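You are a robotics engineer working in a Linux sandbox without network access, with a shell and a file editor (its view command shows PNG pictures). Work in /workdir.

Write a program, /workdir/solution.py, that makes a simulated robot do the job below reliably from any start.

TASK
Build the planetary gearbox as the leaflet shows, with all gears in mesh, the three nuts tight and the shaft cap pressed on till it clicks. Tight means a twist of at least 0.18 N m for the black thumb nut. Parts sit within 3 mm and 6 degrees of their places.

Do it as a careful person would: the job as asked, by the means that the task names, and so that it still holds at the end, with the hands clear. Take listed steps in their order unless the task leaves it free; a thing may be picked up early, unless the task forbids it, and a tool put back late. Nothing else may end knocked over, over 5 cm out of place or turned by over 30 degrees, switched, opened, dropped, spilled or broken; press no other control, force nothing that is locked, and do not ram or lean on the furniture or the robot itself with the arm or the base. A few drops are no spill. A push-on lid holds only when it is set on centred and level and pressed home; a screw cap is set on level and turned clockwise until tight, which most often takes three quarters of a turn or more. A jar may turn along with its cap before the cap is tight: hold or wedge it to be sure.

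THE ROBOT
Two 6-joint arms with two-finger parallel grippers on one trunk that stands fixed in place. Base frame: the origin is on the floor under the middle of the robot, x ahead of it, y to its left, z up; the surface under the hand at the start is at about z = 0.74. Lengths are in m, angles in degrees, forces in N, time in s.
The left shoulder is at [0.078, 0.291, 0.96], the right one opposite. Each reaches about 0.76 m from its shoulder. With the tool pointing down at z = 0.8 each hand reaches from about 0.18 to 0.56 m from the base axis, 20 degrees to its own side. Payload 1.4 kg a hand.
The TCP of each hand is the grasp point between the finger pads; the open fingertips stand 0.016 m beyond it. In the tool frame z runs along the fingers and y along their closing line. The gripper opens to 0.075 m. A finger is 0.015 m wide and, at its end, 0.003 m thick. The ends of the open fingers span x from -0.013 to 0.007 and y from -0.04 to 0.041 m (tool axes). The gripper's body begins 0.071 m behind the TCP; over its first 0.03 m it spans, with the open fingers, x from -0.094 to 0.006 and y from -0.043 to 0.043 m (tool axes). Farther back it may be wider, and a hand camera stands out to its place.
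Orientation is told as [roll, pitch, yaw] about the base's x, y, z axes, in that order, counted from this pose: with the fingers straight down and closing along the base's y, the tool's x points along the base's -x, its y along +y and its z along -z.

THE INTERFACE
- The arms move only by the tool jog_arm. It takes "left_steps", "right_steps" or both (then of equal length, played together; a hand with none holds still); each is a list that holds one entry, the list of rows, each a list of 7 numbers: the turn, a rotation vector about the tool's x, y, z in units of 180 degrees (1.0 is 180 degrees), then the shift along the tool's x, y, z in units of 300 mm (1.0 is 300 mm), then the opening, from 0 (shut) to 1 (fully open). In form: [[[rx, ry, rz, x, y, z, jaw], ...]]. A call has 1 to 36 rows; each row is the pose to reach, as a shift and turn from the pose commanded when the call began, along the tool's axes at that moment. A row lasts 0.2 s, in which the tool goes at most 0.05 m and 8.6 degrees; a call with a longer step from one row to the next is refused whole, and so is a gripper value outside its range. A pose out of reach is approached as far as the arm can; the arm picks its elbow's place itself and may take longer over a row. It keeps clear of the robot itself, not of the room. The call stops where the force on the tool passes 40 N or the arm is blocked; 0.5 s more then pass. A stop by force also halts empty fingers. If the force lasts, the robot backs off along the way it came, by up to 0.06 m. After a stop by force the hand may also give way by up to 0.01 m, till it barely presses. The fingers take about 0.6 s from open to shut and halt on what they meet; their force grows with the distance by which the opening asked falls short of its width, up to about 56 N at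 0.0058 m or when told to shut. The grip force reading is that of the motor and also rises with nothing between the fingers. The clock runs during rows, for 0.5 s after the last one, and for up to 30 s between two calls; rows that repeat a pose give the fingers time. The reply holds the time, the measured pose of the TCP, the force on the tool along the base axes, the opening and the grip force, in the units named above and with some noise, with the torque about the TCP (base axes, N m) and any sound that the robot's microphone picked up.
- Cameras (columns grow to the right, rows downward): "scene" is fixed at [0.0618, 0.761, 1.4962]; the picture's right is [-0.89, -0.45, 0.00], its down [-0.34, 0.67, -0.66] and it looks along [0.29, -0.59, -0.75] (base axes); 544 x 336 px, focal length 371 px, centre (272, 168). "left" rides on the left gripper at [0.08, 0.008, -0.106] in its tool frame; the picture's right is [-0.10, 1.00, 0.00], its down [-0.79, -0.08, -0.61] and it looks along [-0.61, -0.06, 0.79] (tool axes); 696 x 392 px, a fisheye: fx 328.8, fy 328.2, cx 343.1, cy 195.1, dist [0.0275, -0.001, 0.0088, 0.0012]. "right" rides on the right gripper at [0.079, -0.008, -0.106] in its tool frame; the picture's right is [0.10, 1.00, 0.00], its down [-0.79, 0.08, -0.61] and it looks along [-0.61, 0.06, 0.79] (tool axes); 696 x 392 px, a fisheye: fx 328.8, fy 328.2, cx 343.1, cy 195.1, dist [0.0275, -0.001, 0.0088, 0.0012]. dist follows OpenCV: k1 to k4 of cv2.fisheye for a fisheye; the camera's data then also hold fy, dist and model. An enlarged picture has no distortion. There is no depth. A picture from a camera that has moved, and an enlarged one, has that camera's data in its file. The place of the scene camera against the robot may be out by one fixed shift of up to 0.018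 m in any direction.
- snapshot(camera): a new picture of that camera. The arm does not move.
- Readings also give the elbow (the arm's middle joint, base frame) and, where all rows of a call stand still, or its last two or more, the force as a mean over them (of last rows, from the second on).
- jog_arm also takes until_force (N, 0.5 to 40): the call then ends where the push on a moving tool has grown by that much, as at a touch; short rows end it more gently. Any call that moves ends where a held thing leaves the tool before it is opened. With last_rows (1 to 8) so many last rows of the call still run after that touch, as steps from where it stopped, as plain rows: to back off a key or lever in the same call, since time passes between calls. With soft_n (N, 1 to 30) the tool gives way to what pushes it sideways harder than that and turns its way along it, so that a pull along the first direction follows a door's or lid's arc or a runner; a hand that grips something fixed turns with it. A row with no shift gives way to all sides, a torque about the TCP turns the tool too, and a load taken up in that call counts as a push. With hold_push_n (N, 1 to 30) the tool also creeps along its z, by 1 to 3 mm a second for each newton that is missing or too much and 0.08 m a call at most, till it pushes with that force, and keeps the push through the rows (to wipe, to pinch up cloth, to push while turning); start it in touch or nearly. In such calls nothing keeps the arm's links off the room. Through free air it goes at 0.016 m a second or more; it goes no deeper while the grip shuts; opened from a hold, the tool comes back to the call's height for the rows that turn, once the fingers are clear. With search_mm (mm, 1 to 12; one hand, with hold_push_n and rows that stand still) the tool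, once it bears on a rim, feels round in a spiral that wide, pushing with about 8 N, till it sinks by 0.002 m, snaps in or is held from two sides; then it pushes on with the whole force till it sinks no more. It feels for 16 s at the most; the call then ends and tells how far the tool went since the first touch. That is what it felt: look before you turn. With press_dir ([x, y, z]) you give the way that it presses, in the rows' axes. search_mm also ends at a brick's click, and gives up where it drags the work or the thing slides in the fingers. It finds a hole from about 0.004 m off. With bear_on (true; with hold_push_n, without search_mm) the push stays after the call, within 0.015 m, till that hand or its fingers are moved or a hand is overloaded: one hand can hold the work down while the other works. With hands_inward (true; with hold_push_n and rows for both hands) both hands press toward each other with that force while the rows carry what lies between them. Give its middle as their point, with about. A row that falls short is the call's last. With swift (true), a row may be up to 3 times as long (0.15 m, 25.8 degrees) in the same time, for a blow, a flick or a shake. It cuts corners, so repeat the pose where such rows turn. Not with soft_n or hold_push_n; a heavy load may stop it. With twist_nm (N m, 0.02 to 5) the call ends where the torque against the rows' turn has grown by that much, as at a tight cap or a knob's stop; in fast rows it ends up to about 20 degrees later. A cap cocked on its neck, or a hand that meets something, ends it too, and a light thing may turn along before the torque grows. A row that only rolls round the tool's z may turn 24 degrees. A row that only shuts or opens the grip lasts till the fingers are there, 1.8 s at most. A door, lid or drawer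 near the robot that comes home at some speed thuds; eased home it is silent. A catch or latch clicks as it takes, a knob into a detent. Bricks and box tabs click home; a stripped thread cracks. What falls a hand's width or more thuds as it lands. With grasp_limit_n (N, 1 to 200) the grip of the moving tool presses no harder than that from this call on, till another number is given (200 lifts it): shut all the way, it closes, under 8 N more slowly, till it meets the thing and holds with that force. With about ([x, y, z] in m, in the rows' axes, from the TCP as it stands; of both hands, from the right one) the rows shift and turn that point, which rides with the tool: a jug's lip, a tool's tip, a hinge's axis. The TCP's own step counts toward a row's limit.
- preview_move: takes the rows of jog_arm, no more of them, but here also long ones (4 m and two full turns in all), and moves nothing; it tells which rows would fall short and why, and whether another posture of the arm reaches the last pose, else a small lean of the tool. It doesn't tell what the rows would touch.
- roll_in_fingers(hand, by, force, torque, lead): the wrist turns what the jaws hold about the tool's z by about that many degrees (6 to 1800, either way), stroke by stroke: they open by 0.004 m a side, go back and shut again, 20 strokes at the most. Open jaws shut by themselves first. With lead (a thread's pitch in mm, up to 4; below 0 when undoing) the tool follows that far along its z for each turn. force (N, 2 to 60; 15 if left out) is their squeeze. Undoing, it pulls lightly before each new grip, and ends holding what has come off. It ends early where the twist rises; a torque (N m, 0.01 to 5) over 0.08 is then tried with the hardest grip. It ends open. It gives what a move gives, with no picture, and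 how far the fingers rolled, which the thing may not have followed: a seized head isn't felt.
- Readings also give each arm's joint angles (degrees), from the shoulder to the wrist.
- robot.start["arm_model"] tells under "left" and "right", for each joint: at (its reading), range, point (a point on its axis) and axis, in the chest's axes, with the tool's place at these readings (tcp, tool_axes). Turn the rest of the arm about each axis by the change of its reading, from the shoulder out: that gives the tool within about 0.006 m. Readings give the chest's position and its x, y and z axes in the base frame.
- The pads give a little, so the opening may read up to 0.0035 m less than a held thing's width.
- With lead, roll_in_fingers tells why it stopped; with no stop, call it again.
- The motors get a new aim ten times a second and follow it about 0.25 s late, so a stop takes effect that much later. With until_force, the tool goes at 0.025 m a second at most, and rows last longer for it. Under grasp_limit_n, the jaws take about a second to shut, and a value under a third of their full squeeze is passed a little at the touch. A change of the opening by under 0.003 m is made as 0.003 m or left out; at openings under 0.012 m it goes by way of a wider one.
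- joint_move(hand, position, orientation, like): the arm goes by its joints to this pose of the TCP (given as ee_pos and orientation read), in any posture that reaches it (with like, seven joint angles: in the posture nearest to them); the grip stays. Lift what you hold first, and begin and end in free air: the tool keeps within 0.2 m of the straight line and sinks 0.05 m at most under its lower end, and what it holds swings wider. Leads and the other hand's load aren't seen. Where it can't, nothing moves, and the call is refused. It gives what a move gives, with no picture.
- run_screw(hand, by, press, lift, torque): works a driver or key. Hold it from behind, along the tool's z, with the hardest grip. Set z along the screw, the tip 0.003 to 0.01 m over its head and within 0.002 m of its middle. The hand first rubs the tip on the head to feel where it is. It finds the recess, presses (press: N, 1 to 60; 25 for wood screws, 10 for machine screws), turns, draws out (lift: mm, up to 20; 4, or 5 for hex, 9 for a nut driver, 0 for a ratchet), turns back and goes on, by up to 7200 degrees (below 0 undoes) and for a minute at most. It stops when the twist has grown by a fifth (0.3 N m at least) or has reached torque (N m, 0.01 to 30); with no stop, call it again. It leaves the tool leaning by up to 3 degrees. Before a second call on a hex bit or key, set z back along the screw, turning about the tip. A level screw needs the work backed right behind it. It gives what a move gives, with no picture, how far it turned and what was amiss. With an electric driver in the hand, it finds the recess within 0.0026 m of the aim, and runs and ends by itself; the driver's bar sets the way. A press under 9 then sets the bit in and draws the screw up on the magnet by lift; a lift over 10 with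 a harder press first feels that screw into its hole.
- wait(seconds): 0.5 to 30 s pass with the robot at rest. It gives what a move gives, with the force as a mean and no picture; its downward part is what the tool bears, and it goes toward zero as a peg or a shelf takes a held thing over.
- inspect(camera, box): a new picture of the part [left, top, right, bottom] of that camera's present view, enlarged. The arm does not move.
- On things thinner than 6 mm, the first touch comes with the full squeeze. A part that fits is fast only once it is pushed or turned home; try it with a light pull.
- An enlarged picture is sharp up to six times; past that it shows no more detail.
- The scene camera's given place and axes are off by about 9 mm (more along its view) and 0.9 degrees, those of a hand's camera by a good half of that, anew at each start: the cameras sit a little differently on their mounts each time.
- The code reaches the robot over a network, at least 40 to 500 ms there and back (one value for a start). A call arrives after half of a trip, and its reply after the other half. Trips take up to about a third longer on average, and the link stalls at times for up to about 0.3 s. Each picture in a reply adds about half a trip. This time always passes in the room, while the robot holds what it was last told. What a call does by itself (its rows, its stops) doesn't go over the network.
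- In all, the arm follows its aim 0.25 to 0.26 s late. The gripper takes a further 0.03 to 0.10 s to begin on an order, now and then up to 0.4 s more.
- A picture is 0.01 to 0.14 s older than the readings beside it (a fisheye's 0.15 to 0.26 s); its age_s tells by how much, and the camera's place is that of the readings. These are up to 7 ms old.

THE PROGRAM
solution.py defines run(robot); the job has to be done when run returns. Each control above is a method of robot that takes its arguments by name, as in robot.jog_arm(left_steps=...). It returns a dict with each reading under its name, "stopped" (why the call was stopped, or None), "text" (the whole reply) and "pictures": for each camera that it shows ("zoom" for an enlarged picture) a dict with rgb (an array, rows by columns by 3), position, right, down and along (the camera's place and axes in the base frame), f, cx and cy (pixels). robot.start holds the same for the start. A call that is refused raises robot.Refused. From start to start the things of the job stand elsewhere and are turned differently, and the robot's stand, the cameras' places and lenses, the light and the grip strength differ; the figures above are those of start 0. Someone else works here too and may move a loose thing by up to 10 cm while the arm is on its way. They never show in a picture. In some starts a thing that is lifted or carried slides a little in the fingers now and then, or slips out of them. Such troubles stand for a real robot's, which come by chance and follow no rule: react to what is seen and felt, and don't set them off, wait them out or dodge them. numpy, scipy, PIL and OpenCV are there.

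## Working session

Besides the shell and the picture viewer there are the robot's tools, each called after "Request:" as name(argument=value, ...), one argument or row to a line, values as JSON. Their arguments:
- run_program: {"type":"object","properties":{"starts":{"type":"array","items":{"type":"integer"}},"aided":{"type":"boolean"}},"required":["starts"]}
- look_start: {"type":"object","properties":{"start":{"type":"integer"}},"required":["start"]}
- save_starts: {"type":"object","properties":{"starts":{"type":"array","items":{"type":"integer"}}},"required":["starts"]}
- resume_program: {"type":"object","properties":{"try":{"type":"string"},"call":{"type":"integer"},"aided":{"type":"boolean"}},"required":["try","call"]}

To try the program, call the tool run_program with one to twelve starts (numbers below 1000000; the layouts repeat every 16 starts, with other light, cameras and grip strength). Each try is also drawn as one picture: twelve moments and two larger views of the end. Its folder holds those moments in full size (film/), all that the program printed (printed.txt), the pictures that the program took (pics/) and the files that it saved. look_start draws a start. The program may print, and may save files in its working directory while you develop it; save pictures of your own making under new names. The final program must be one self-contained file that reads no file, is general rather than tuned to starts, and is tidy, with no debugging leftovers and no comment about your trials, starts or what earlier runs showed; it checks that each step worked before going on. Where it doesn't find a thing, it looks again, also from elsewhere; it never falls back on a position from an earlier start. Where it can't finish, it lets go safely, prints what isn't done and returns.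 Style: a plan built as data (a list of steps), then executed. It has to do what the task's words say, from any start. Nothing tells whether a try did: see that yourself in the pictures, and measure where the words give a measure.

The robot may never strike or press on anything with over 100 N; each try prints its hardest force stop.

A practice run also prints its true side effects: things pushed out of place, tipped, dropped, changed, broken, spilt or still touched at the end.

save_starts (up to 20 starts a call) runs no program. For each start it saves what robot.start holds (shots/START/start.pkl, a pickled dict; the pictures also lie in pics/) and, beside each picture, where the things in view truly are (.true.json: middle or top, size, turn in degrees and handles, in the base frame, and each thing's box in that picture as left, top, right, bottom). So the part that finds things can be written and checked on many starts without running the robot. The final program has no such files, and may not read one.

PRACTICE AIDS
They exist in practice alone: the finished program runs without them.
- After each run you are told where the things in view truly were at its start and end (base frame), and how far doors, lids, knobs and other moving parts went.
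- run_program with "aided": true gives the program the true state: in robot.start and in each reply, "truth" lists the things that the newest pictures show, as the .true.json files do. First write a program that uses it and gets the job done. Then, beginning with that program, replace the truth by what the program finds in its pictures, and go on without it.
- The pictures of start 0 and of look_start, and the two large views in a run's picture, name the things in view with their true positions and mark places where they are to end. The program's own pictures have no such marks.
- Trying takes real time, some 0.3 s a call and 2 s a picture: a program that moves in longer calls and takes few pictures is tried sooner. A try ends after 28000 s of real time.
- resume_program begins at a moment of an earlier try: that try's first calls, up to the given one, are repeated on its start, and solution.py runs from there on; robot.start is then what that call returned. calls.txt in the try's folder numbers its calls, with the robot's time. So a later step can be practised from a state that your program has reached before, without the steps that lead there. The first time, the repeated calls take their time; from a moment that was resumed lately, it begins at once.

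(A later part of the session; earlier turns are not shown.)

```bash
cd /workdir && cat src/j_work.py
```

```text
# ------------------------------------------------------------------ taking parts and putting them in their seats

IN_HAND = [0.5, 0.5, 0.4, 0.7, 0.7, 1.5]
SLID = [3, 3, 3, 5, 5, 5]
PIVOTS = [turned(pose(), (0, angle, 0), NIP) for angle in (14, -14, 28, -28)]  # of a wide part about the fingers' closing line
SEATED = [0.3, 0.3, 0.25, 0.15, 0.15, 0.3]
UNSEATED = [0.5, 0.5, 6, 3, 3, 10]
TURNING = ("red carrier", "yellow carrier", "planet", "sun", "crank", "nut", "cap")
HOST_PLAY = {"red carrier": 15, "yellow carrier": 15, "sun": 3}  # by how much it may have turned between two looks
HOPS = [(0, 0, 0), (0, 0, 0), (0, 0, -5), (0, 0, 5), (-1.5, 0, 0), (1.5, 0, 0), (0, 1.5, 0), (0, -1.5, 0), (0, 0, 0),
        (-3, 0, 0), (3, 0, 0)]  # ahead, aside and round, where a hole is missed
ANY_YAW = range(0, 360, 15)
HANDY, SIDEWAYS = 380.0, np.array([-110, -90, -70, 70, 90, 110])  # reach and yaws at which a hand can tilt both ways
SLOW = 12.0
RESTING = 5.0  # N of upward force from which a held part may have come down on something
AWKWARD = 3.5  # the cost of a way from which a detour is considered


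class Workshop(Scene):
    """The moves that the building is made of."""

    def __init__(self, robot, kinds):
        super().__init__(robot, kinds)
        self.seated, self.vacant = [], []
        self.troubles = Trouble, robot.Refused, ValueError, cv2.error  # the last two: a fit that can't be computed

    def rise(self, arm, level=SAFE):
        if arm.at()[2, 3] < level - 2:
            arm.move(arm.overhead(arm.at(), level), stride=SLOW, rest=2)
            arm.take_bearings()

    def grasp(self, arm, body, grip):
        """Looks at a part from just above, goes down and shuts the fingers on it."""
        self.use(arm).opening = grip.opening
        planned, clear = body.at(), UP * (body.shape.height - grip.tips + 12)
        self.travel(arm, shifted(planned @ grip.hold, clear + 12 * UP), rest=2)
        if not self.track(arm, self.view_of(arm, body, 25), body, PUSHED):
            if body.parent:
                self.locate(body, PUSHED)
            else:
                self.lose(body)
            raise Trouble(f"the {body.kind} isn't seen where it was")
        tool = body.at() @ grip.hold
        if norm(difference(tool, planned @ grip.hold)) > 14 or headroom(tool, grip.opening, Room(self.things()).points, 0.0) > 2.5:
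            raise Trouble(f"the {body.kind} doesn't lie as it did")
        arm.move(shifted(tool, clear), tool, stride=8, rest=2, until_force=30)
        if arm.at()[2, 3] > tool[2, 3] + 5:
            self.note_snags(arm)
            raise Trouble(f"the fingers met something beside the {body.kind}")
        arm.set_opening(0)
        if not arm.holds(grip.width):
            self.belief.loosen(body.slot, PUSHED)
            if arm.gap > grip.width:
                self.note_snags(arm)
            raise Trouble(f"the grip on the {body.kind} missed")

    def note_snags(self, arm):
        """Keeps later grips away from where the fingertips stand."""
        for along, side in itertools.product((-4, 5), (-1, 1)):
            snag = Body(self.belief, "snag")
            snag.anchor = upright(apply(arm.at(), (along, side * (arm.gap / 2 + 1), 16)) - snag.shape.height * UP)
            self.snags.append(snag)

    def take(self, way):
        body, arm, grip = way.body, way.arm, way.grip
        self.grasp(arm, body, grip)
        if body.parent is None and body is not self.base and not body.fallen() and lean_of(body.at()) < 2:
            self.vacant.append((body.at(), body.shape.radius))
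        body.gripped(arm, apply(grip.hold, NIP), IN_HAND)
        arm.load, arm.grip = body, grip

    def carry(self, arm, to):
        """Takes the held part up over all things, and across until it hangs over a pose."""
        over_all, hold = TABLE + SHAFT_TOP + 10 + 0.25 * arm.load.shape.radius, arm.grip.hold
        self.rise(arm, over_all + hold[2, 3])
        self.travel(arm, arm.overhead(to @ hold, over_all + hold[2, 3]), rest=2)

    def let_go(self, arm, host, at, sigmas):
        body, arm.load = arm.load, None
        body.attach(host, at, sigmas)
        arm.set_opening(arm.grip.width + OPEN_TO_LEAVE)
        self.rise(arm)

    def spare_seats(self, body):
        """The places on the table where parts have lain that are free and have room for this one."""
        others = [other for other in self.bodies if other is not body]
        return [Seat(None, home[:3, 3], ANY_YAW if radius > body.shape.radius + 5 else [yaw_of(home)], home[2, 3])
                for home, radius in self.vacant if radius >= body.shape.radius
                and not any(norm(other.at()[:2, 3] - home[:2, 3]) < min(radius, other.shape.radius) + 15 for other in others)]

    def put_aside(self, arm, seats):
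        """Sets the held part down on the table, which levels it, in the easiest of some places."""
        body, grip = arm.load, arm.grip
        room = Room(self.things(but=body))
        rated = [(*room.landing(arm, grip.hold, grip.width, seat), seat) for seat in seats]
        cost, yaw, _, seat = min(rated, key=lambda entry: entry[0], default=(np.inf, 0, 0, None))
        if cost == np.inf:
            raise Trouble(f"there is no place to put the {body.kind} down")
        self.carry(arm, seat.at(yaw))
        arm.move(seat.at(yaw, 10 + 0.4 * body.shape.radius) @ grip.hold, stride=20)
        arm.move(seat.at(yaw, -1) @ grip.hold, stride=3, rest=2, until_force=20)
        self.let_go(arm, None, seat.at(yaw), [3, 3, 1, 0.2, 0.2, 5])

    def relay(self, way):
        """Moves a part to another place on the table."""
        self.take(way)
        self.put_aside(way.arm, [way.seat._replace(yaws=[way.yaw])])

    def way_up(self, body):
        """The way that turns a fallen part about the fingers' closing line as near to upright as one grip allows."""
        shape, others = body.shape, Room(self.things(but=body)).points
        spots = [home[:3, 3] for home, _ in self.vacant if norm(others[:, :2] - home[:2, 3]).min() > shape.radius + 5]
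        spots.sort(key=lambda spot: abs(norm(spot[:2] - self.arm_for(spot).shoulder[:2]) - HANDY) + norm(spot - body.at()[:3, 3]) / 4)
        for turn in (80, 65, 50, 0):
            righting = shape.leaning(max(shape.lean - turn, 10)) @ inverse(shape.rest)
            seats = [Seat(None, spot, self.arm_for(spot).bearing(spot) + SIDEWAYS, spot[2], righting=righting)
                     for spot in (*spots[:3], body.at()[:3, 3])]
            for way in ways_to(seats, self.arms, self.things(), [body]):
                if way.cost < np.inf:
                    dlog("WAY UP", shape.lean, turn, way.arm.side, way.grip.tilt, way.seat.place, way.yaw)
                    return way
        self.lose(body)
        raise Trouble(f"there is no way to take the fallen {body.kind}")

    def stand_up(self, kind):
        """Finds the loose parts of a kind and turns over those that have fallen until they stand."""
        for _ in range(4):
            self.find(kind)
            fallen = [body for body in self.loose(kind) if body.fallen()]
            if not fallen:
                return
            self.relay(self.way_up(fallen[0]))
            self.lose(fallen[0])
            self.look_for([kind])
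        raise Trouble(f"the {kind} has fallen over and can't be stood up")

    def free_spot(self, wish):
        """The place nearest to a wish where the base has bare table all round it, or None."""
        tool = self.vantage(self.left, wish, 350)
        if tool is None:
            return None
        self.travel(self.use(self.left), tool, rest=2)
        overview = Overview(self.left)
        hues = cv2.medianBlur(overview.rgb, 9) + 1.0
        hues /= hues.sum(2, keepdims=True)
        from_base = norm(GROUND[..., :2] - self.base.at()[:2, 3])
        around = overview.valid & (np.abs(from_base - 92) < 6)
        if not around.any():
            return None
        bare = (overview.valid & (norm(hues - np.median(hues[around], axis=0)) < 0.04)) | (from_base < 88)
        room = CELL * cv2.distanceTransform(bare.astype(np.uint8), cv2.DIST_L2, 5)
        best = np.unravel_index((norm(GROUND - wish) + 6 * np.maximum(92 - room, 0)).argmin(), room.shape)
        return GROUND[best] if room[best] > 80 else None

    def stand_base(self):
        """Sets the base down near the arms, turned so that its posts are least in the left hand's way."""
        at = self.base.at()
        wish = np.array([max(min(body.at()[0, 3] for body in self.bodies) + 35, 330), at[1, 3], TABLE])
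        spot = self.free_spot(wish) if at[0, 3] > wish[0] + 25 else None
        place = at[:3, 3] if spot is None else np.r_[spot[:2], at[2, 3]]
        turn = wrap(self.left.bearing(place) + 30 - yaw_of(at), 60)
        if norm(place - at[:3, 3]) < 15 and abs(turn) < 10:
            return
        way, = ways_to([Seat(None, place, [yaw_of(at) + turn], place[2])], self.arms, self.things(), [self.base])
        if way.cost == np.inf:
            raise Trouble("the base is out of reach")
        self.take(way)
        arm, end = way.arm, way.seat.at(way.yaw) @ way.grip.hold
        arm.move(shifted(arm.at(), 14 * UP), stride=5)
        arm.move(shifted(end, 12 * UP), stride=SLOW, swing=4)
        arm.move(end, stride=3, rest=2)
        at = self.base.at()
        self.let_go(arm, None, upright(np.r_[at[:2, 3], place[2]], yaw_of(at)), [4, 4, 1, 0.15, 0.15, 3])
        if not self.locate(self.base, PUSHED):
            raise Trouble("the base didn't get where it was to go")

    def watch(self, arm, seat, body, swings=(), pivots=()):
        """Takes one picture of the gearbox, which may have swung round, and a part, which may have pivoted in the hand.
        Returns whether the part was seen."""
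        self.belief.loosen(self.base.slot, [0.3, 0.3, 0, 0, 0, 0.2])
        middle = 0.65 * apply(body.at(), UP * body.shape.height / 3) + 0.35 * apply(self.base.at(), 40 * UP)
        view = arm.look(middle, 80)
        if not self.track(arm, view, self.base, PUSHED, swings):
            raise Trouble("the gearbox isn't seen where it was")
        if seat.host is not self.base:
            self.belief.loosen(seat.host.slot, [0.05, 0.05, 0, 0, 0, 1])
            self.track(arm, view, seat.host, [0, 0, 0, 0, 0, HOST_PLAY[seat.host.kind]])
        return self.track(arm, view, body, SLID if body is arm.load else UNSEATED, pivots)

    def line_up(self, arm, seat, yaw, above):
        """Brings the held part to a height over its seat, looking and correcting until it is there. Returns its yaw."""
        body = arm.load
        for attempt in range(5):
            if not self.watch(arm, seat, body, pivots=PIVOTS if not attempt and body.shape.radius > 30 else ()):
                raise Trouble(f"the {body.kind} isn't seen in the hand")
            if lean_of(arm.grip.hold @ body.local()) > 11:
                raise Trouble(f"the {body.kind} has tipped in the fingers")
            yaw = seat.meshed(yaw)
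            miss = difference(body.at(), seat.at(yaw, above))
            dlog("miss", miss)
            if norm(miss[:2]) < 0.9 + 0.25 * attempt and -2.5 < miss[2] < 4.5 and norm(miss[3:]) < 2 + 0.5 * attempt:
                return yaw
            goal, height = seat.at(yaw, above) @ inverse(body.local()), max(miss[2], 0)
            if height > 2.5 and arm.force[2] > RESTING:
                height += 3
                arm.move(shifted(arm.aim(), UP * height), stride=5, rest=2)
            if attempt:
                arm.take_bearings(0.7)
            arm.move(shifted(goal, UP * height), goal, stride=SLOW, rest=3)
        raise Trouble(f"the {body.kind} can't be lined up with its seat")

    def insert(self, arm, seat):
        """Carries the held part over its seat and slides it on as far as the hand can follow. Returns its yaw."""
        body = arm.load
        cost, yaw, above = Room(self.things(but=body)).landing(arm, inverse(body.local()), arm.grip.width, seat)
        if cost == np.inf:
            raise Trouble(f"the {body.kind} can't be brought to its seat as it is held")

        def tool(height, turn=0.0):
            return seat.at(yaw + turn, height) @ inverse(body.local())

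        def lower(height, *stations, **options):
            """Whether the part gets down to a height."""
            arm.move(*stations, rest=2, until_force=28, **options)
            dlog("lower", height, difference(body.at(), seat.at(yaw, height)))
            return difference(body.at(), seat.at(yaw, height))[2] + 0.3 * arm.force[2] < 4.2

        self.carry(arm, seat.at(yaw))
        if seat.rim:
            inward = seat._replace(place=seat.place * (0.95, 0.95, 1))  # keeps the teeth off the rim
            yaw = self.line_up(arm, inward, yaw, seat.rim + 5)
            arm.move(inward.at(yaw, seat.depth() + 5) @ inverse(body.local()), stride=5, rest=2)
        entered = max(above, seat.depth() - 8)
        for ahead, aside, turn in HOPS:
            yaw = self.line_up(arm, seat, yaw, seat.depth() + 5)
            hop = spin(UP * angles_of(arm.at())[0]) @ (ahead, aside, 0)
            if lower(entered, shifted(tool(seat.depth() + 3, turn), hop), shifted(tool(entered - 1, turn), hop), stride=2.5):
                break
            arm.move(shifted(arm.aim(), UP * (seat.depth() + 7 - entered)), stride=5, rest=2)
            arm.take_bearings()
        else:
            raise Trouble(f"the {body.kind} doesn't slide on")
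        if entered > above + 1:
            self.belief.loosen(body.slot, [1, 1, 0.5, 0.5, 0.5, 0.5])
            self.watch(arm, seat, body)
            yaw = seat.meshed(yaw)
            dlog("entered", difference(body.at(), seat.at(yaw, entered)))
            if not lower(above, tool(above), stride=5) and body.kind in TURNING:
                lower(above, *(tool(above + 2, turn) for turn in (-6, 6, -12, 12, 0)), tool(above), swing=3)
        return yaw

    def sits(self, arm, seat, body, yaw):
        """Whether a part that was let go is down in its seat; in doubt, most of three looks decide."""
        votes = []
        for tool in (arm.aim(), *(self.vantage(arm, seat.at(0)[:3, 3], 240, turn) for turn in (60, -60))):
            if tool is None:
                continue
            if norm(difference(tool, arm.aim())) > 1:
                self.travel(arm, tool, rest=2)
            body.attach(seat.host, seat.at(yaw), np.add(SEATED, [0, 0, 0, 0, 0, 4 * (body.kind in TURNING)]))
            if self.watch(arm, seat, body):
                miss = difference(body.at(), seat.at(yaw_of(body.local())))
                dlog("sits", body.kind, miss)
                votes.append(norm(miss[:2]) < 2.5 and -4 < miss[2] < 2.2 and norm(miss[3:5]) < 6)
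            if sum(votes) > len(votes) / 2:
                return True
        if not votes:
            self.locate(body, UNSEATED)
        return False

    def detour(self, body, direct):
        """A way to a spare place from which a part gets to its seat more easily than it does now, or None."""
        def to_go(way, at):
            return min(way.cost, 20 + norm(at[:2, 3] - direct.seat.at(0)[:2, 3]) / 25)

        others, least, best = self.things(but=body), to_go(direct, body.at()) - 1.5, None
        for way in ways_to(self.spare_seats(body), self.arms, self.things(), [body]):
            if 0.3 * way.cost < least:
                there = Body(Belief(), body.kind)
                there.anchor = way.seat.at(way.yaw)
                cost = 0.3 * way.cost + to_go(*ways_to([direct.seat], self.arms, [*others, there], [there]), there.at())
                if cost < least:
                    least, best = cost, way
        return best

    def way_for(self, kind, seats):
        """The way to the hardest of some seats, after moving a part to a better place if that helps."""
        for detours_left in (2, 1, 0):
            loose = [body for body in self.loose(kind) if body.parent] or self.loose(kind)
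            way = max(ways_to(seats, self.arms, self.things(), loose), key=lambda way: way.cost)
            body = way.body or min(loose, key=lambda body: norm(body.at()[:2, 3] - self.base.at()[:2, 3]))
            detour = self.detour(body, way) if way.cost > AWKWARD and detours_left else None
            dlog("WAY", way.arm and (way.arm.side, way.grip.tilt, way.grip.opening), "cost %.1f" % way.cost, detour and ("DETOUR", detour.arm.side, detour.grip.tilt, detour.seat.place, detour.cost))
            if detour is None:
                break
            self.relay(detour)
        if way.cost == np.inf:
            self.snags.clear()
            self.locate(body, PUSHED)
            raise Trouble(f"there is no way to bring the {kind} to its seat")
        return way

    def fit(self, kind, seats_of):
        """Takes a part of a kind and puts it into one of its seats that is still free."""
        self.stand_up(kind)
        host = seats_of(self)[0].host
        if host is not self.base:
            self.visit(self.working, host, [0, 0, 0, 0, 0, 15])
        taken = [body.at()[:3, 3] for body in self.seated if body.kind == kind]
        way = self.way_for(kind, [seat for seat in seats_of(self) if all(norm(place - seat.at(0)[:3, 3]) > 9 for place in taken)])
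        arm, body, seat = way.arm, way.body, way.seat
        self.take(way)
        for listener in self.arms:
            listener.heard.clear()
        yaw = self.insert(arm, seat)
        self.let_go(arm, seat.host, seat.at(yaw), SEATED)
        if not self.sits(arm, seat, body, yaw):
            raise Trouble(f"the {kind} doesn't sit in its seat")
        body.attach(seat.host, seat.at(yaw_of(body.local())), SEATED)
        self.seated.append(body)
        body.seat = seat
        if kind not in TURNING:
            self.base.shape = self.base.shape.joined(body.shape, upright(seat.place))
            self.bodies.remove(body)

    def unload(self, arm):
        """Puts aside what a hand holds, or notes that it has been lost."""
        if arm.load and arm.holds(arm.grip.width):
            self.put_aside(arm, self.spare_seats(arm.load))
        elif arm.load:
            body, arm.load = arm.load, None
            body.attach(None, upright((*body.at()[:2, 3], TABLE), yaw_of(body.at())), UNKNOWN_PLACE)
            self.lose(body)

    def release(self, arm):
        arm.load = None
        if arm.opening == 0:
            arm.set_opening(arm.gap + OPEN_TO_LEAVE)

    def recover(self):
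        """After a trouble: gets the hand empty and up, makes sure of the gearbox, and looks for what has gone astray."""
        self.working.mishaps.append(self.working.at())
        for move in (self.unload, self.release, self.rise):
            move(self.working)
        if self.base in self.missing or not self.locate(self.base, PUSHED):
            self.find("base")
        self.look_for({body.kind for body in self.astray()})

    def leave(self):
        """Gets the hand empty and clear of the work, going on past any trouble."""
        for move in (self.unload, self.release, self.rise, self.park):
            try:
                move(self.working)
            except self.troubles as trouble:
                print(f"leaving: {trouble}")
```

```bash
cd /workdir && cat src/i_ways.py src/k_fasten.py src/m_plan.py z_main.py
```

```text
# ------------------------------------------------------------------ choosing an arm, a grip and a way to the seat

NIP = np.array([0.5, 0.0, 12.5])
TILTS = (0, 10, 20, 28, 36, 44, 49)
BACK_TILTS = (-12, -24, -30, -36)
ROUND = range(0, 180, 15)
GRIPS = {  # where in the part, direction of closing, width, height of the fingertips
    "base": [((0, 0), a, 8, 92) for a in ROUND],
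    "spacer": [((0, 0), a, 16, 2) for a in ROUND],
    "red carrier": [(polar(21, a), a + 90, 17, 2.5) for a in THIRDS],
    "yellow carrier": [(polar(21, a), a + 90, 17, 21) for a in THIRDS],
    "ring": [(polar(51, a + b), a + b, 6, 13.5) for a in THIRDS for b in (30, 45, 60, 75, 90)],
    "planet": [((0, 0), a, 16, 11.5) for a in ROUND],
    "sun": [((0, 0), a, 18, 23) for a in ROUND],
    "bridge": [(polar(r, a), a + 90, 18, 1.8) for a in THIRDS for r in (30, 42)],
    "nut": [((0, 0), a, 26, 5) for a in ROUND],
    "crank": [((0, 0), a, 28, 2) for a in (75, 90, 105)] + [((38, 0), a, 14, 16) for a in ROUND],
    "cap": [((0, 0), a, 19, 3.5) for a in ROUND],
}
OPEN_TO_LEAVE = 8.0
TOOTH = 30  # degrees from one tooth of a planet or sun to the next
SHOULDER_PLATE = np.array(list(itertools.product(range(114, 163, 12), range(-440, 441, 10), [860])), float)
Take = namedtuple("Take", "cost wider higher aside")  # the fingers open less, grip higher and aside as room gets scarce
TAKES = [Take(0, 15, 0, 0), Take(1.5, 9, 0, 0), Take(2.5, 9, 3, 0), Take(3, 9, 2, 3), Take(3, 9, 2, -3)]
Way = namedtuple("Way", "cost body arm grip seat yaw")


class Grip:
    """A way to hold a part: the tool's pose in the part's frame."""

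    def __init__(self, xy, closing, width, tips, tilt, wider):
        axes = attitude(closing - 90, tilt)
        depth = ((NIP - FINGER[0].corners) @ axes[2]).max()
        self.hold = pose(np.r_[xy, tips + depth] - axes @ NIP, axes)
        self.width, self.tips, self.tilt, self.opening = width, tips, tilt, width + wider


def grips_of(body, take):
    places, tilts = (body.shape.grips, TILTS + BACK_TILTS) if body.fallen() else (GRIPS[body.kind], TILTS)
    return [Grip(xy + polar(take.aside, closing + 90), closing + flip, width, tips + take.higher, tilt, take.wider)
            for tilt in tilts for xy, closing, width, tips in places for flip in (0, 180)]


class Seat(namedtuple("Seat", "host place yaws entry gearing rim righting", defaults=[None, 0, pose()])):
    """Where a part is to go: a place in a host's frame, the yaws allowed there, the top of what it slides onto,
    the carrier whose turn its teeth follow and by what ratio, how high over the seat a rim stands close beside it,
    and how a fallen part is turned up."""

    def at(self, yaw, above=0.0):
        local = upright(self.place + above * UP, yaw) @ self.righting
        return self.host.at() @ local if self.host else local

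    def depth(self):
        return self.entry - self.place[2]

    def meshed(self, yaw):
        """The nearest yaw at which the teeth fit into the gaps."""
        return yaw + wrap(self.gearing[1] * yaw_of(self.gearing[0].local()) - yaw, TOOTH) if self.gearing else yaw


class Room:
    """Rates poses of the hand among the things as they stand."""

    def __init__(self, bodies):
        self.points = np.vstack([SHOULDER_PLATE, *(apply(body.at(), body.shape.skin) for body in bodies)])
        self.known = {}

    def rate(self, arm, tool, gap, most, slant=False):
        """The strain of going down to a pose and the height at which the hand has to stop above it, at most `most`."""
        key = (arm.side, gap, *np.round(tool[:3].ravel(), 1))
            self.known[key] = np.inf, 0.0
            if abs(tool[2, 1]) < 0.5 and arm.ease(tool) > 2:  # in a banked hand one finger would be caught under the part
                above = max(headroom(tool, gap, self.points, 2.0), TABLE - lowest_point(tool, gap))
                ease = min(arm.ease(shifted(tool, UP * rise)) for rise in (above, max(SAFE - tool[2, 3], 0)))
                if ease > 2 or (slant and arm.ease(shifted(tool, 35 * UP)) > 2 and arm.ease(arm.overhead(tool, SAFE)) > 0):
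                    self.known[key] = (np.clip(22 - ease, 0, 25) / 10) ** 2, above
        strain, above = self.known[key]
        return (strain + above / 7 if above <= most else np.inf), above

    def landing(self, arm, hold, width, seat):
        """The cost, yaw and height of the best way to let a held part into a seat."""
        def rated(yaw):
            tool, most = seat.at(yaw) @ hold, max(seat.depth() - 6, 1.5)
            cost, above = self.rate(arm, tool, width + OPEN_TO_LEAVE, most)
            if cost < np.inf:
                cost, above = max((cost, above), self.rate(arm, tool, width, most))
            return cost + arm.dislike(tool) + bool(seat.gearing) * max(above - 7, 0), yaw, above

        return min(rated(seat.meshed(yaw)) for yaw in seat.yaws)


def takings(arms, things, candidates, take):
    """The ways to take one of some parts, cheapest first: cost, part, arm and grip."""
    room, found = Room(things), []
    for body, arm in itertools.product(candidates, arms):
        at = body.at()
        for grip in grips_of(body, take) if norm(at[:2, 3] - arm.shoulder[:2]) < 720 else ():
            strain, _ = room.rate(arm, at @ grip.hold, grip.opening, 1.0, slant=body.parent is None)
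            if strain < np.inf:
                found.append((take.cost + ((grip.tilt - 10) / 12) ** 2 + strain + arm.dislike(at @ grip.hold), body, arm, grip))
    return sorted(found, key=lambda taking: taking[0])


def ways_to(seats, arms, things, candidates):
    """For each seat, the cheapest way to bring one of some parts there; where there is none, its cost is endless."""
    room = Room([thing for thing in things if thing not in candidates])
    ways = [Way(np.inf, None, None, None, seat, None) for seat in seats]
    for take in TAKES:
        for cost, body, arm, grip in takings(arms, things, candidates, take) if any(take.cost < way.cost for way in ways) else ():
            for k, way in enumerate(ways):
                if cost < way.cost:
                    landing, yaw, _ = room.landing(arm, grip.hold, grip.width, way.seat)
                    if cost + landing < way.cost:
                        ways[k] = Way(cost + landing, body, arm, grip, way.seat, yaw)
    return ways
# ------------------------------------------------------------------ nuts and cap

THREAD, PITCH = 6.0, 1.0  # how far a nut runs down its post, and how far in a turn
TWIST = 0.3  # N m
STROKE_STEP, LONGEST_STROKE, LAST_STROKES = 7.5, 165.0, 22.5
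BEAR_DOWN = 11.0  # how far below a nut the hand aims to hold the gearbox still with its weight
OPEN_TO_SWING = 20.0


class Fitter(Workshop):
    """Adds the moves that make things fast."""

    def best_stroke(self, nut):
        """The arm, the grip and the falling yaws of the longest stroke round a nut."""
        room, seat = Room(self.things(but=nut)), nut.seat
        xy, _, width, tips = GRIPS["nut"][0]
        strokes = []
        for arm, tilt in itertools.product(self.arms, TILTS[:5]):
            grip = Grip(xy, 90, width, tips, tilt, OPEN_TO_SWING)
            yaws = arm.bearing(seat.at(0)[:3, 3]) - yaw_of(seat.at(0)) + np.arange(LONGEST_STROKE / 2, -90, -STROKE_STEP)
            free = [room.rate(arm, seat.at(yaw, -THREAD) @ grip.hold, grip.opening, 0.5)[0] < 2 for yaw in yaws]
            for is_free, run in itertools.groupby(zip(free, yaws), key=lambda pair: pair[0]):
                run = [yaw for _, yaw in run]
                if is_free and len(run) > 4:
                    dislike = arm.dislike(seat.at(run[0]) @ grip.hold)
                    strokes.append((len(run) - abs(tilt - 10) / 6 + (arm is self.working) - 3 * dislike, arm, grip, run))
        if not strokes:
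            raise Trouble("no hand has room to turn the nut")
        return max(strokes, key=lambda stroke: stroke[0])[1:]

    def tighten(self):
        """Turns the last nut down its thread, stroke by stroke, until it twice withstands the twist and goes no farther:
        the hand is stopped by it, or the whole gearbox is dragged round."""
        nut = self.seated[-1]
        seat, (arm, grip, yaws) = nut.seat, self.best_stroke(nut)
        dlog("STROKE", arm.side, grip.tilt, yaws[0], yaws[-1])

        def tool(yaw, above=0.0):
            return seat.at(yaw, nut.local()[2, 3] - seat.place[2] + above) @ grip.hold

        self.use(arm).opening = grip.opening
        self.travel(arm, tool(yaws[0], 25), rest=2)
        self.watch(arm, seat, nut)
        arm.move(tool(yaws[0]), stride=8, rest=2)
        withstood = 0
        for stroke in itertools.count():
            arm.set_opening(0)
            if not arm.holds(grip.width):
                raise Trouble("the grip on the nut missed")
            to_go = 360 * THREAD / PITCH - nut.wound
            last = withstood or to_go < 2 * STROKE_STEP
            if last:
                arm.move(tool(yaws[0], -BEAR_DOWN), stride=4, rest=2)
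            ahead = [yaw for yaw in yaws[1:] if yaws[0] - yaw < (LAST_STROKES + 1 if last else to_go)]
            reply = arm.move(*(tool(yaw, -BEAR_DOWN if last else -1.5) for yaw in ahead),
                             swing=4 if last else 8, dwell=0, twist_nm=TWIST)
            turn = wrap(-yaw_of(inverse(seat.at(yaws[0])) @ arm.at() @ inverse(grip.hold)) - 90) + 90
            dlog("stroke", stroke, "to go %.0f" % to_go, "by %.1f" % turn, withstood, reply["stopped"], nut.local()[2, 3])
            nut.wound += turn
            nut.anchor = nut.anchor @ upright(-UP * PITCH * turn / 360, -turn)
            back = [tool(yaw) for yaw in np.linspace(yaws[0] - turn, yaws[0], int(abs(turn) / 21) + 2)]
            arm.follow([*back[:1] * (3 if last else 0), grip.opening, *back[1:]], rest=2, swift=True)
            arm.take_bearings()
            before = yaw_of(self.base.at())
            if last or stroke % 4 == 3:
                self.belief.loosen(nut.slot, [0, 0, 0.3, 0, 0, 9])
                self.watch(arm, seat, nut, [turned(pose(), -UP * share * turn, nut.at()[:3, 3]) for share in (0.5, 1) if last])
                if norm(difference(arm.aim(), tool(yaws[0]))) > 3:
                    arm.move(tool(yaws[0]), stride=8, rest=2)
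            dragged = wrap(before - yaw_of(self.base.at()))
            withstood = withstood + 1 if reply["stopped"] or dragged > 4 else 0
            tight = withstood >= 2 and turn - dragged < 10
            if tight or to_go < -540:
                break
        self.rise(arm)
        dlog("tight at", nut.local()[:3, 3])
        if not tight or nut.local()[2, 3] > seat.place[2] - THREAD + 1.5:
            raise Trouble("the nut doesn't come tight")

    def clicked(self):
        return any("snap" in sound or "click" in sound for arm in self.arms for sound in arm.heard)

    def press_cap(self):
        """Presses the cap, which rests on the shaft, straight down until it clicks."""
        cap = self.seated[-1]
        if self.clicked():
            return
        for _, _, arm, grip in takings(self.arms, self.bodies, [cap], TAKES[0])[:1]:
            self.grasp(arm, cap, grip)
            held = arm.at()
            for depth in (10, 16, 22):
                if not self.clicked():
                    arm.move(shifted(held, -depth * UP), stride=2.5, rest=3)
            arm.follow([*arm.line(arm.aim(), held, 5, 7), held, grip.width + OPEN_TO_LEAVE], rest=0)
            self.rise(arm)
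        if not self.clicked():
            raise Trouble("the cap hasn't clicked")
# ------------------------------------------------------------------ the plan

BETWEEN_POSTS = [a + b for a in THIRDS for b in (47, 60, 73)]


def on_posts(z):
    return lambda shop: [Seat(shop.base, np.r_[polar(POST_CIRCLE, a), z], ANY_YAW, POST_TOP) for a in THIRDS]


def on_shaft(z, yaws=ANY_YAW):
    return lambda shop: [Seat(shop.base, z * UP, yaws, SHAFT_TOP)]


def over_posts(z):
    return lambda shop: [Seat(shop.base, z * UP, THIRDS, POST_TOP)]


def last_seated(shop, kind):
    return [body for body in shop.seated if body.kind == kind][-1]


def on_pins(kind, z):
    """Planets on a carrier's pins, turned so that their teeth meet the gaps of the ring."""
    def seats(shop):
        host = last_seated(shop, kind)
        return [Seat(host, np.r_[polar(PIN_CIRCLE, a), z], range(0, 360, TOOTH), z + 18, (host, -3), 28) for a in THIRDS]
    return seats


def between_planets(kind, z):
    """A sun gear on the shaft, turned so that its teeth meet the gaps of a carrier's planets."""
    return lambda shop: [Seat(shop.base, z * UP, range(0, 360, TOOTH), SHAFT_TOP, (last_seated(shop, kind), 4))]


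def on_hexagon(shop):
    return [Seat(last_seated(shop, "sun"), 36 * UP, range(30, 360, 60), 47)]


PLAN = [  # what is done, by which move, and with what
    ("finding the parts", Fitter.survey),
    ("standing the base within reach", Fitter.stand_base),
    *3 * [("a spacer on a post", Fitter.fit, "spacer", on_posts(14))],
    ("the red carrier on the shaft", Fitter.fit, "red carrier", on_shaft(14, BETWEEN_POSTS)),
    ("the lower ring gear", Fitter.fit, "ring", over_posts(24)),
    *3 * [("a lower planet", Fitter.fit, "planet", on_pins("red carrier", 10))],
    ("the yellow carrier", Fitter.fit, "yellow carrier", between_planets("red carrier", 24)),
    ("the upper ring gear", Fitter.fit, "ring", over_posts(52)),
    *3 * [("an upper planet", Fitter.fit, "planet", on_pins("yellow carrier", 28))],
    ("the sun gear", Fitter.fit, "sun", between_planets("yellow carrier", 52)),
    ("the bridge", Fitter.fit, "bridge", over_posts(80)),
    *3 * [("a nut on a post", Fitter.fit, "nut", on_posts(94)), ("tightening a nut", Fitter.tighten)],
    ("the crank", Fitter.fit, "crank", on_hexagon),
    ("the cap on the shaft", Fitter.fit, "cap", on_shaft(102.5)),
    ("pressing the cap home", Fitter.press_cap),
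]
KIT = ["base", *(step[2] for step in PLAN if step[1] is Fitter.fit)]
ATTEMPTS = 8


def perform(shop, name, move, *details):
    """Does one step, setting things right and trying again after a trouble. Returns whether it is done."""
    for attempt in range(ATTEMPTS):
        try:
            if attempt:
                shop.recover()
            move(shop, *details)
            return True
        except shop.troubles as trouble:
            print(f"{name}: {trouble}")
    return False


def run(robot):
    shop, steps = Fitter(robot, KIT), list(PLAN)
    while steps and perform(shop, *steps[0]):
        steps.pop(0)
    shop.leave()
    print("not done: " + ", ".join(step[0] for step in steps) if steps else "the gearbox is built")
```

```bash
cd /workdir && cat src/a_geom.py src/c_parts.py src/e_hand.py
```

```text
"""Builds the planetary gearbox in the leaflet's order.

The hands' cameras find each part by fitting the edges of its shape, and the same fits teach the arms' errors.
PLAN, at the end of the file, lists the steps. Each step checks its result and raises Trouble if that isn't right;
things are then set right and the step is tried again.
"""
import itertools
import time
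from collections import namedtuple

import cv2
import numpy as np
from scipy.linalg import block_diag
from scipy.spatial import ConvexHull
from scipy.spatial.transform import Rotation

# ------------------------------------------------------------------ poses (4 x 4, mm, degrees)

UP = np.array([0.0, 0.0, 1.0])


def pose(xyz=(0, 0, 0), turn=None):
    m = np.eye(4)
    m[:3, 3] = xyz
    if turn is not None:
        m[:3, :3] = turn
    return m


def spin(degrees):
    """Rotation matrix of a rotation vector given in degrees."""
    return Rotation.from_rotvec(np.asarray(degrees, float), degrees=True).as_matrix()


def rotvec(turn):
    return Rotation.from_matrix(turn[:3, :3]).as_rotvec(degrees=True)


def upright(xyz, yaw=0.0):
    return pose(xyz, spin(UP * yaw))


def inverse(m):
    return pose(-m[:3, :3].T @ m[:3, 3], m[:3, :3].T)


def apply(m, points):
    return np.asarray(points, float) @ m[:3, :3].T + m[:3, 3]


def shifted(m, xyz):
    return pose(m[:3, 3] + xyz, m[:3, :3])


def turned(m, degrees, about):
    """The pose m turned by a rotation vector about a point."""
    r = spin(degrees)
    return pose(about + r @ (m[:3, 3] - about), r @ m[:3, :3])


def difference(m, reference):
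    """Shift and turn that take the reference to m, along the reference's axes."""
    d = inverse(reference) @ m
    return np.r_[d[:3, 3], rotvec(d)]


def nudged(m, step):
    return m @ pose(step[:3], spin(step[3:]))


def yaw_of(m):
    return np.degrees(np.arctan2(m[1, 0] - m[0, 1], m[0, 0] + m[1, 1]))


def lean_of(m):
    return np.degrees(np.arccos(np.clip(m[2, 2], -1, 1)))


def wrap(angle, period=360.0):
    return (angle + period / 2) % period - period / 2


def polar(radius, degrees):
    a = np.radians(degrees)
    return np.stack([radius * np.cos(a), radius * np.sin(a)], -1)


def norm(v):
    return np.linalg.norm(v, axis=-1)
# ------------------------------------------------------------------ the kit (mm; z = 0 is a part's underside)

THIRDS = (0, 120, 240)
POST_CIRCLE, PIN_CIRCLE = 62.0, 30.0
PLATE_TOP, POST_TOP, SHAFT_TOP = 14.0, 100.0, 110.0


def spoke(start, end, half_width, degrees):
    tip = polar(half_width, np.linspace(-90, 90, 7)) + [end, 0]
    return rotated([(start, -half_width), *tip, (start, half_width)], degrees)


def wedge(r0, w0, r1, w1, degrees=0):
    return rotated([(r0, -w0), (r1, -w1), (r1, w1), (r0, w0)], degrees)


def pin(radius, at, z0, z1, step, bevel=1.0):
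    return [Slab([circle(radius, at)], z0, z1 - bevel, step), Slab([circle(radius - bevel, at)], z1 - bevel - 0.5, z1, step)]


def gear(phase):
    tooth = [(11.6, -1.88), (14.2, -2.08), (17.1, -0.77), (17.1, 0.77), (14.2, 2.08), (11.6, 1.88)]
    return [Slab([np.vstack([rotated(tooth, phase + a) for a in range(0, 360, 30)])], 1.3, 8.6),
            Slab([circle(11.9)], 0.4, 9.8)]


def carrier(z):
    slabs = [Slab([circle(13), hole(4.4)], z + 0.5, z + 7.8)]
    for a in THIRDS:
        slabs += [Slab([spoke(8, PIN_CIRCLE, 8.48, a)], z + 0.5, z + 7.8), *pin(4, polar(PIN_CIRCLE, a), z + 7.8, z + 26.1, 0.7)]
    return slabs


def hexagon(radius, phase):
    return polar(radius, np.arange(0, 360, 60) + phase)


def rounded(half_x, half_y, radius):
    return np.vstack([polar(radius, a + np.linspace(0, 90, 7)) + np.sign(polar(1, a + 45)) * (half_x - radius, half_y - radius)
                      for a in range(0, 360, 90)])


FLUTES = np.arange(0, 360, 5)
SHAPES = {
    "base": Shape([Slab([circle(74.9)], 2.9, 12.9, 2.0, tone=-1),
                   Slab([wedge(42, 0.35, 49, 0.35, a) for a in range(0, 360, 15)], PLATE_TOP, PLATE_TOP + 0.01, 1.5, tone=1),
                   *pin(4, (0, 0), PLATE_TOP, SHAFT_TOP, 2.0),
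                   *(s for a in THIRDS for s in pin(2.75, polar(POST_CIRCLE, a), PLATE_TOP, POST_TOP, 2.0, 0.8))],
                  120, "black"),
    "spacer": Shape([Slab([circle(8), hole(3.38)], 0.4, 9.55, 0.5)], 0, "white"),
    "red carrier": Shape(carrier(2), 120, "red"),
    "yellow carrier": Shape([*carrier(20), *gear(15), Slab([circle(8)], 9.8, 21)], 120, "yellow"),
    "ring": Shape([Slab([circle(53.95), hole(47.9)], 0.5, 27.45, 2.0),
                   *(Slab([spoke(52, POST_CIRCLE, 8, a), hole(3.3, polar(POST_CIRCLE, a))], 0.5, 27.45) for a in THIRDS),
                   Slab([wedge(43.2, 0.83, 48.1, 3.78, a) for a in range(5, 360, 10)], 1.4, 8.4, 1.5, inner=True)],
                  120, "blue"),
    "planet": Shape([*gear(0), Slab([circle(8), hole(4.3)], 9.8, 18.7, 0.6)], 30, "orange"),
    "sun": Shape([*gear(15), Slab([circle(9)], 9.8, 34.7), Slab([hexagon(8.63, 0), hole(4.3)], 34.7, 46, 0.6)], 60, "white"),
    "bridge": Shape([Slab([circle(19.95), hole(9.55)], 0.5, 7.8),
                     *(Slab([spoke(14, POST_CIRCLE, 8.97, a), hole(3.36, polar(POST_CIRCLE, a))], 0.5, 7.8, 1.2)
                       for a in THIRDS)], 120, "blue"),
    "nut": Shape([Slab([polar(12.35 + 0.4 * np.cos(np.radians(12 * FLUTES)), FLUTES), hole(3.4)], 4.5, 13.9, 0.7, tone=-1),
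                  Slab([circle(8)], 0, 4.5, seen=False)], 30, "black"),
    "crank": Shape([Slab([circle(14), hexagon(8.94, 30)[::-1]], 0, 10.9), Slab([wedge(11, 6.9, 45, 6.9)], 0.2, 8.6),
                    Slab([circle(7, (38, 0))], 8.6, 30)], 360, "red"),
    "cap": Shape([Slab([circle(9.5)], 0, 9.1, 0.5), Slab([circle(9)], 9.1, 12, 0.5)], 0, "white"),
    "tray": Shape([Slab([rounded(149, 159, 13), rounded(146, 156, 10)[::-1]], 1, 12.5, 2.0)], 180),
    "snag": Shape([Slab([circle(3)], 0, 10)]),  # something unseen that a finger has met
}
BY_TEETH = (0, 0, 5), 34, 90
FALLS = {kind: [Fallen(SHAPES[kind], *fall) for fall in falls] for kind, falls in {  # how a dropped part may come to lie
    "spacer": [(90, 0, ((0, 0, 5), 16, 90))],
    "yellow carrier": [(71, 60, ((*polar(21, 240), 24), 17, 90)), (180, 60, BY_TEETH)],
    "planet": [(lean, 15, BY_TEETH) for lean in (90, 131, 180)],
    "sun": [(104, 30, BY_TEETH)],
    "nut": [(lean, 15, ((0, 0, 9), 26, 90)) for lean in (45, 90)],
    "crank": [*((90, side, ((15.5, 0, 5.5), 59, 90), ((0, 0, 5.5), 11, 0)) for side in (81, 279)),
              (157, 180, ((0, 0, 5.5), 28, 90))],
    "cap": [(90, 0, ((0, 0, 6), 19, 90))],
}.items()}
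# ------------------------------------------------------------------ the hand (tool frame, mm)

JAW = 75.0


class Block:
    """A convex solid."""

    def __init__(self, corners):
        self.corners = np.array(list(corners), float)
        self.planes = np.unique(ConvexHull(self.corners).equations.round(4), axis=0)

    def crossing(self, p, direction, margin):
        """The t at which the lines p + t * direction enter and leave this solid, grown by a margin."""
        rate = direction @ self.planes[:, :3].T
        rate = np.where(np.abs(rate) < 1e-9, 1e-9, rate)
        t = (margin - self.planes[:, 3] - p @ self.planes[:, :3].T) / rate
        return np.where(rate < 0, t, -np.inf).max(1), np.where(rate > 0, t, np.inf).min(1)

    def hides(self, p, eye):
        enter, leave = self.crossing(p, eye - p, 0.8)
        return (leave > np.maximum(enter, 0)) & (enter < 1)


def box(xs, ys, zs):
    return Block(itertools.product(xs, ys, zs))


FINGER_LEVELS = [(16, 5, -5, 2.2), (0, 7, -21, 4.7), (-30, 8, -53, 15.5), (-47, 8, -90, 23), (-56, 8, -94, 27)]
FINGER = [Block((x, y, z) for z, front, back, thickness in pair for x in (front, back) for y in (0, thickness))
          for pair in zip(FINGER_LEVELS, FINGER_LEVELS[1:])]
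PALM = box((-96, 8), (-64, 64), (-105, -55))
CAMERA = Block((x, y, z) for x, z in ((66, -100), (90, -94), (110, -118), (86, -140), (66, -140)) for y in (-26, 26))
CAMERA_AND_WRIST = [CAMERA, box((-80, 66), (-34, 34), (-200, -105))]


def hand_blocks(tool, gap):
    """The blocks of the fingers and the palm, each with its pose."""
    sides = [tool @ pose((0, sign * gap / 2, 0), np.diag([1, sign, 1])) for sign in (1, -1)]
    return [(block, side) for side in sides for block in FINGER] + [(PALM, tool)]


def headroom(tool, gap, points, margin):
    """By how much the hand has to stay above a pose if it is to come straight down clear of the points."""
    points = points[norm(points[:, :2] - tool[:2, 3]) < 190]
    need = 0.0
    for block, at in hand_blocks(tool, gap) + [(block, tool) for block in CAMERA_AND_WRIST]:
        corners = apply(at, block.corners)
        near = ((points > corners.min(0) - 2 * margin).all(1) & (points[:, :2] < corners.max(0)[:2] + 2 * margin).all(1))
        if near.any():
            enter, leave = block.crossing(apply(inverse(at), points[near]), -at[2, :3], margin)
            need = max(need, leave[leave > enter].max(initial=0))
    return need


def lowest_point(tool, gap):
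    blocks = hand_blocks(tool, gap) + [(block, shifted(tool, -12 * UP)) for block in CAMERA_AND_WRIST]
    return min(apply(at, block.corners)[:, 2].min() for block, at in blocks)


class Fingertips:
    """The outline of the open fingers' ends as the hand's own camera sees it; it is fitted like a shape."""
    radius = 40.0
    LINES = [((7, 6.7, -10), (7, 4.5, 0), (0, 1, 0)), ((7, 4.5, 0), (7, 1.9, 13), (0, 1, 0)),  # from, to, direction away
             ((4.5, 2.0, 16), (4.5, 0, 15.7), (-1, 0, 1)), ((3.5, 0, 15.7), (-5, 0, 15.7), (0, -1, 0)),
             ((-5.5, 0, 15.4), (-19.5, 0, 0.5), (0, -1, 0))]

    def __init__(self, gap):
        rows = []
        for sign, (a, b, away) in itertools.product((1, -1), np.array(self.LINES)):
            a, b, away = np.array([a + (0, gap / 2, 0), b + (0, gap / 2, 0), away]) * (1, sign, 1)
            rows += [[*(a + t * (b - a)), *((b - a) / norm(b - a)), *away, 1, -1] for t in np.linspace(0.1, 0.9, 16)]
        self.rows = np.array(rows)
        self.period = 360

    def edges(self, eye):
        return self.rows


def attitude(yaw, tilt, bank=0.0):
    """The tool's axes with the fingers down, turned by yaw, their tips swung ahead by tilt and aside by bank."""
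    return Rotation.from_euler("xyz", [bank, -tilt, yaw], degrees=True).as_matrix() @ np.diag([-1.0, 1.0, -1.0])


def angles_of(tool):
    bank, pitch, yaw = Rotation.from_matrix(tool[:3, :3] @ np.diag([-1.0, 1.0, -1.0])).as_euler("xyz", degrees=True)
    return np.array([yaw, -pitch, bank])
```

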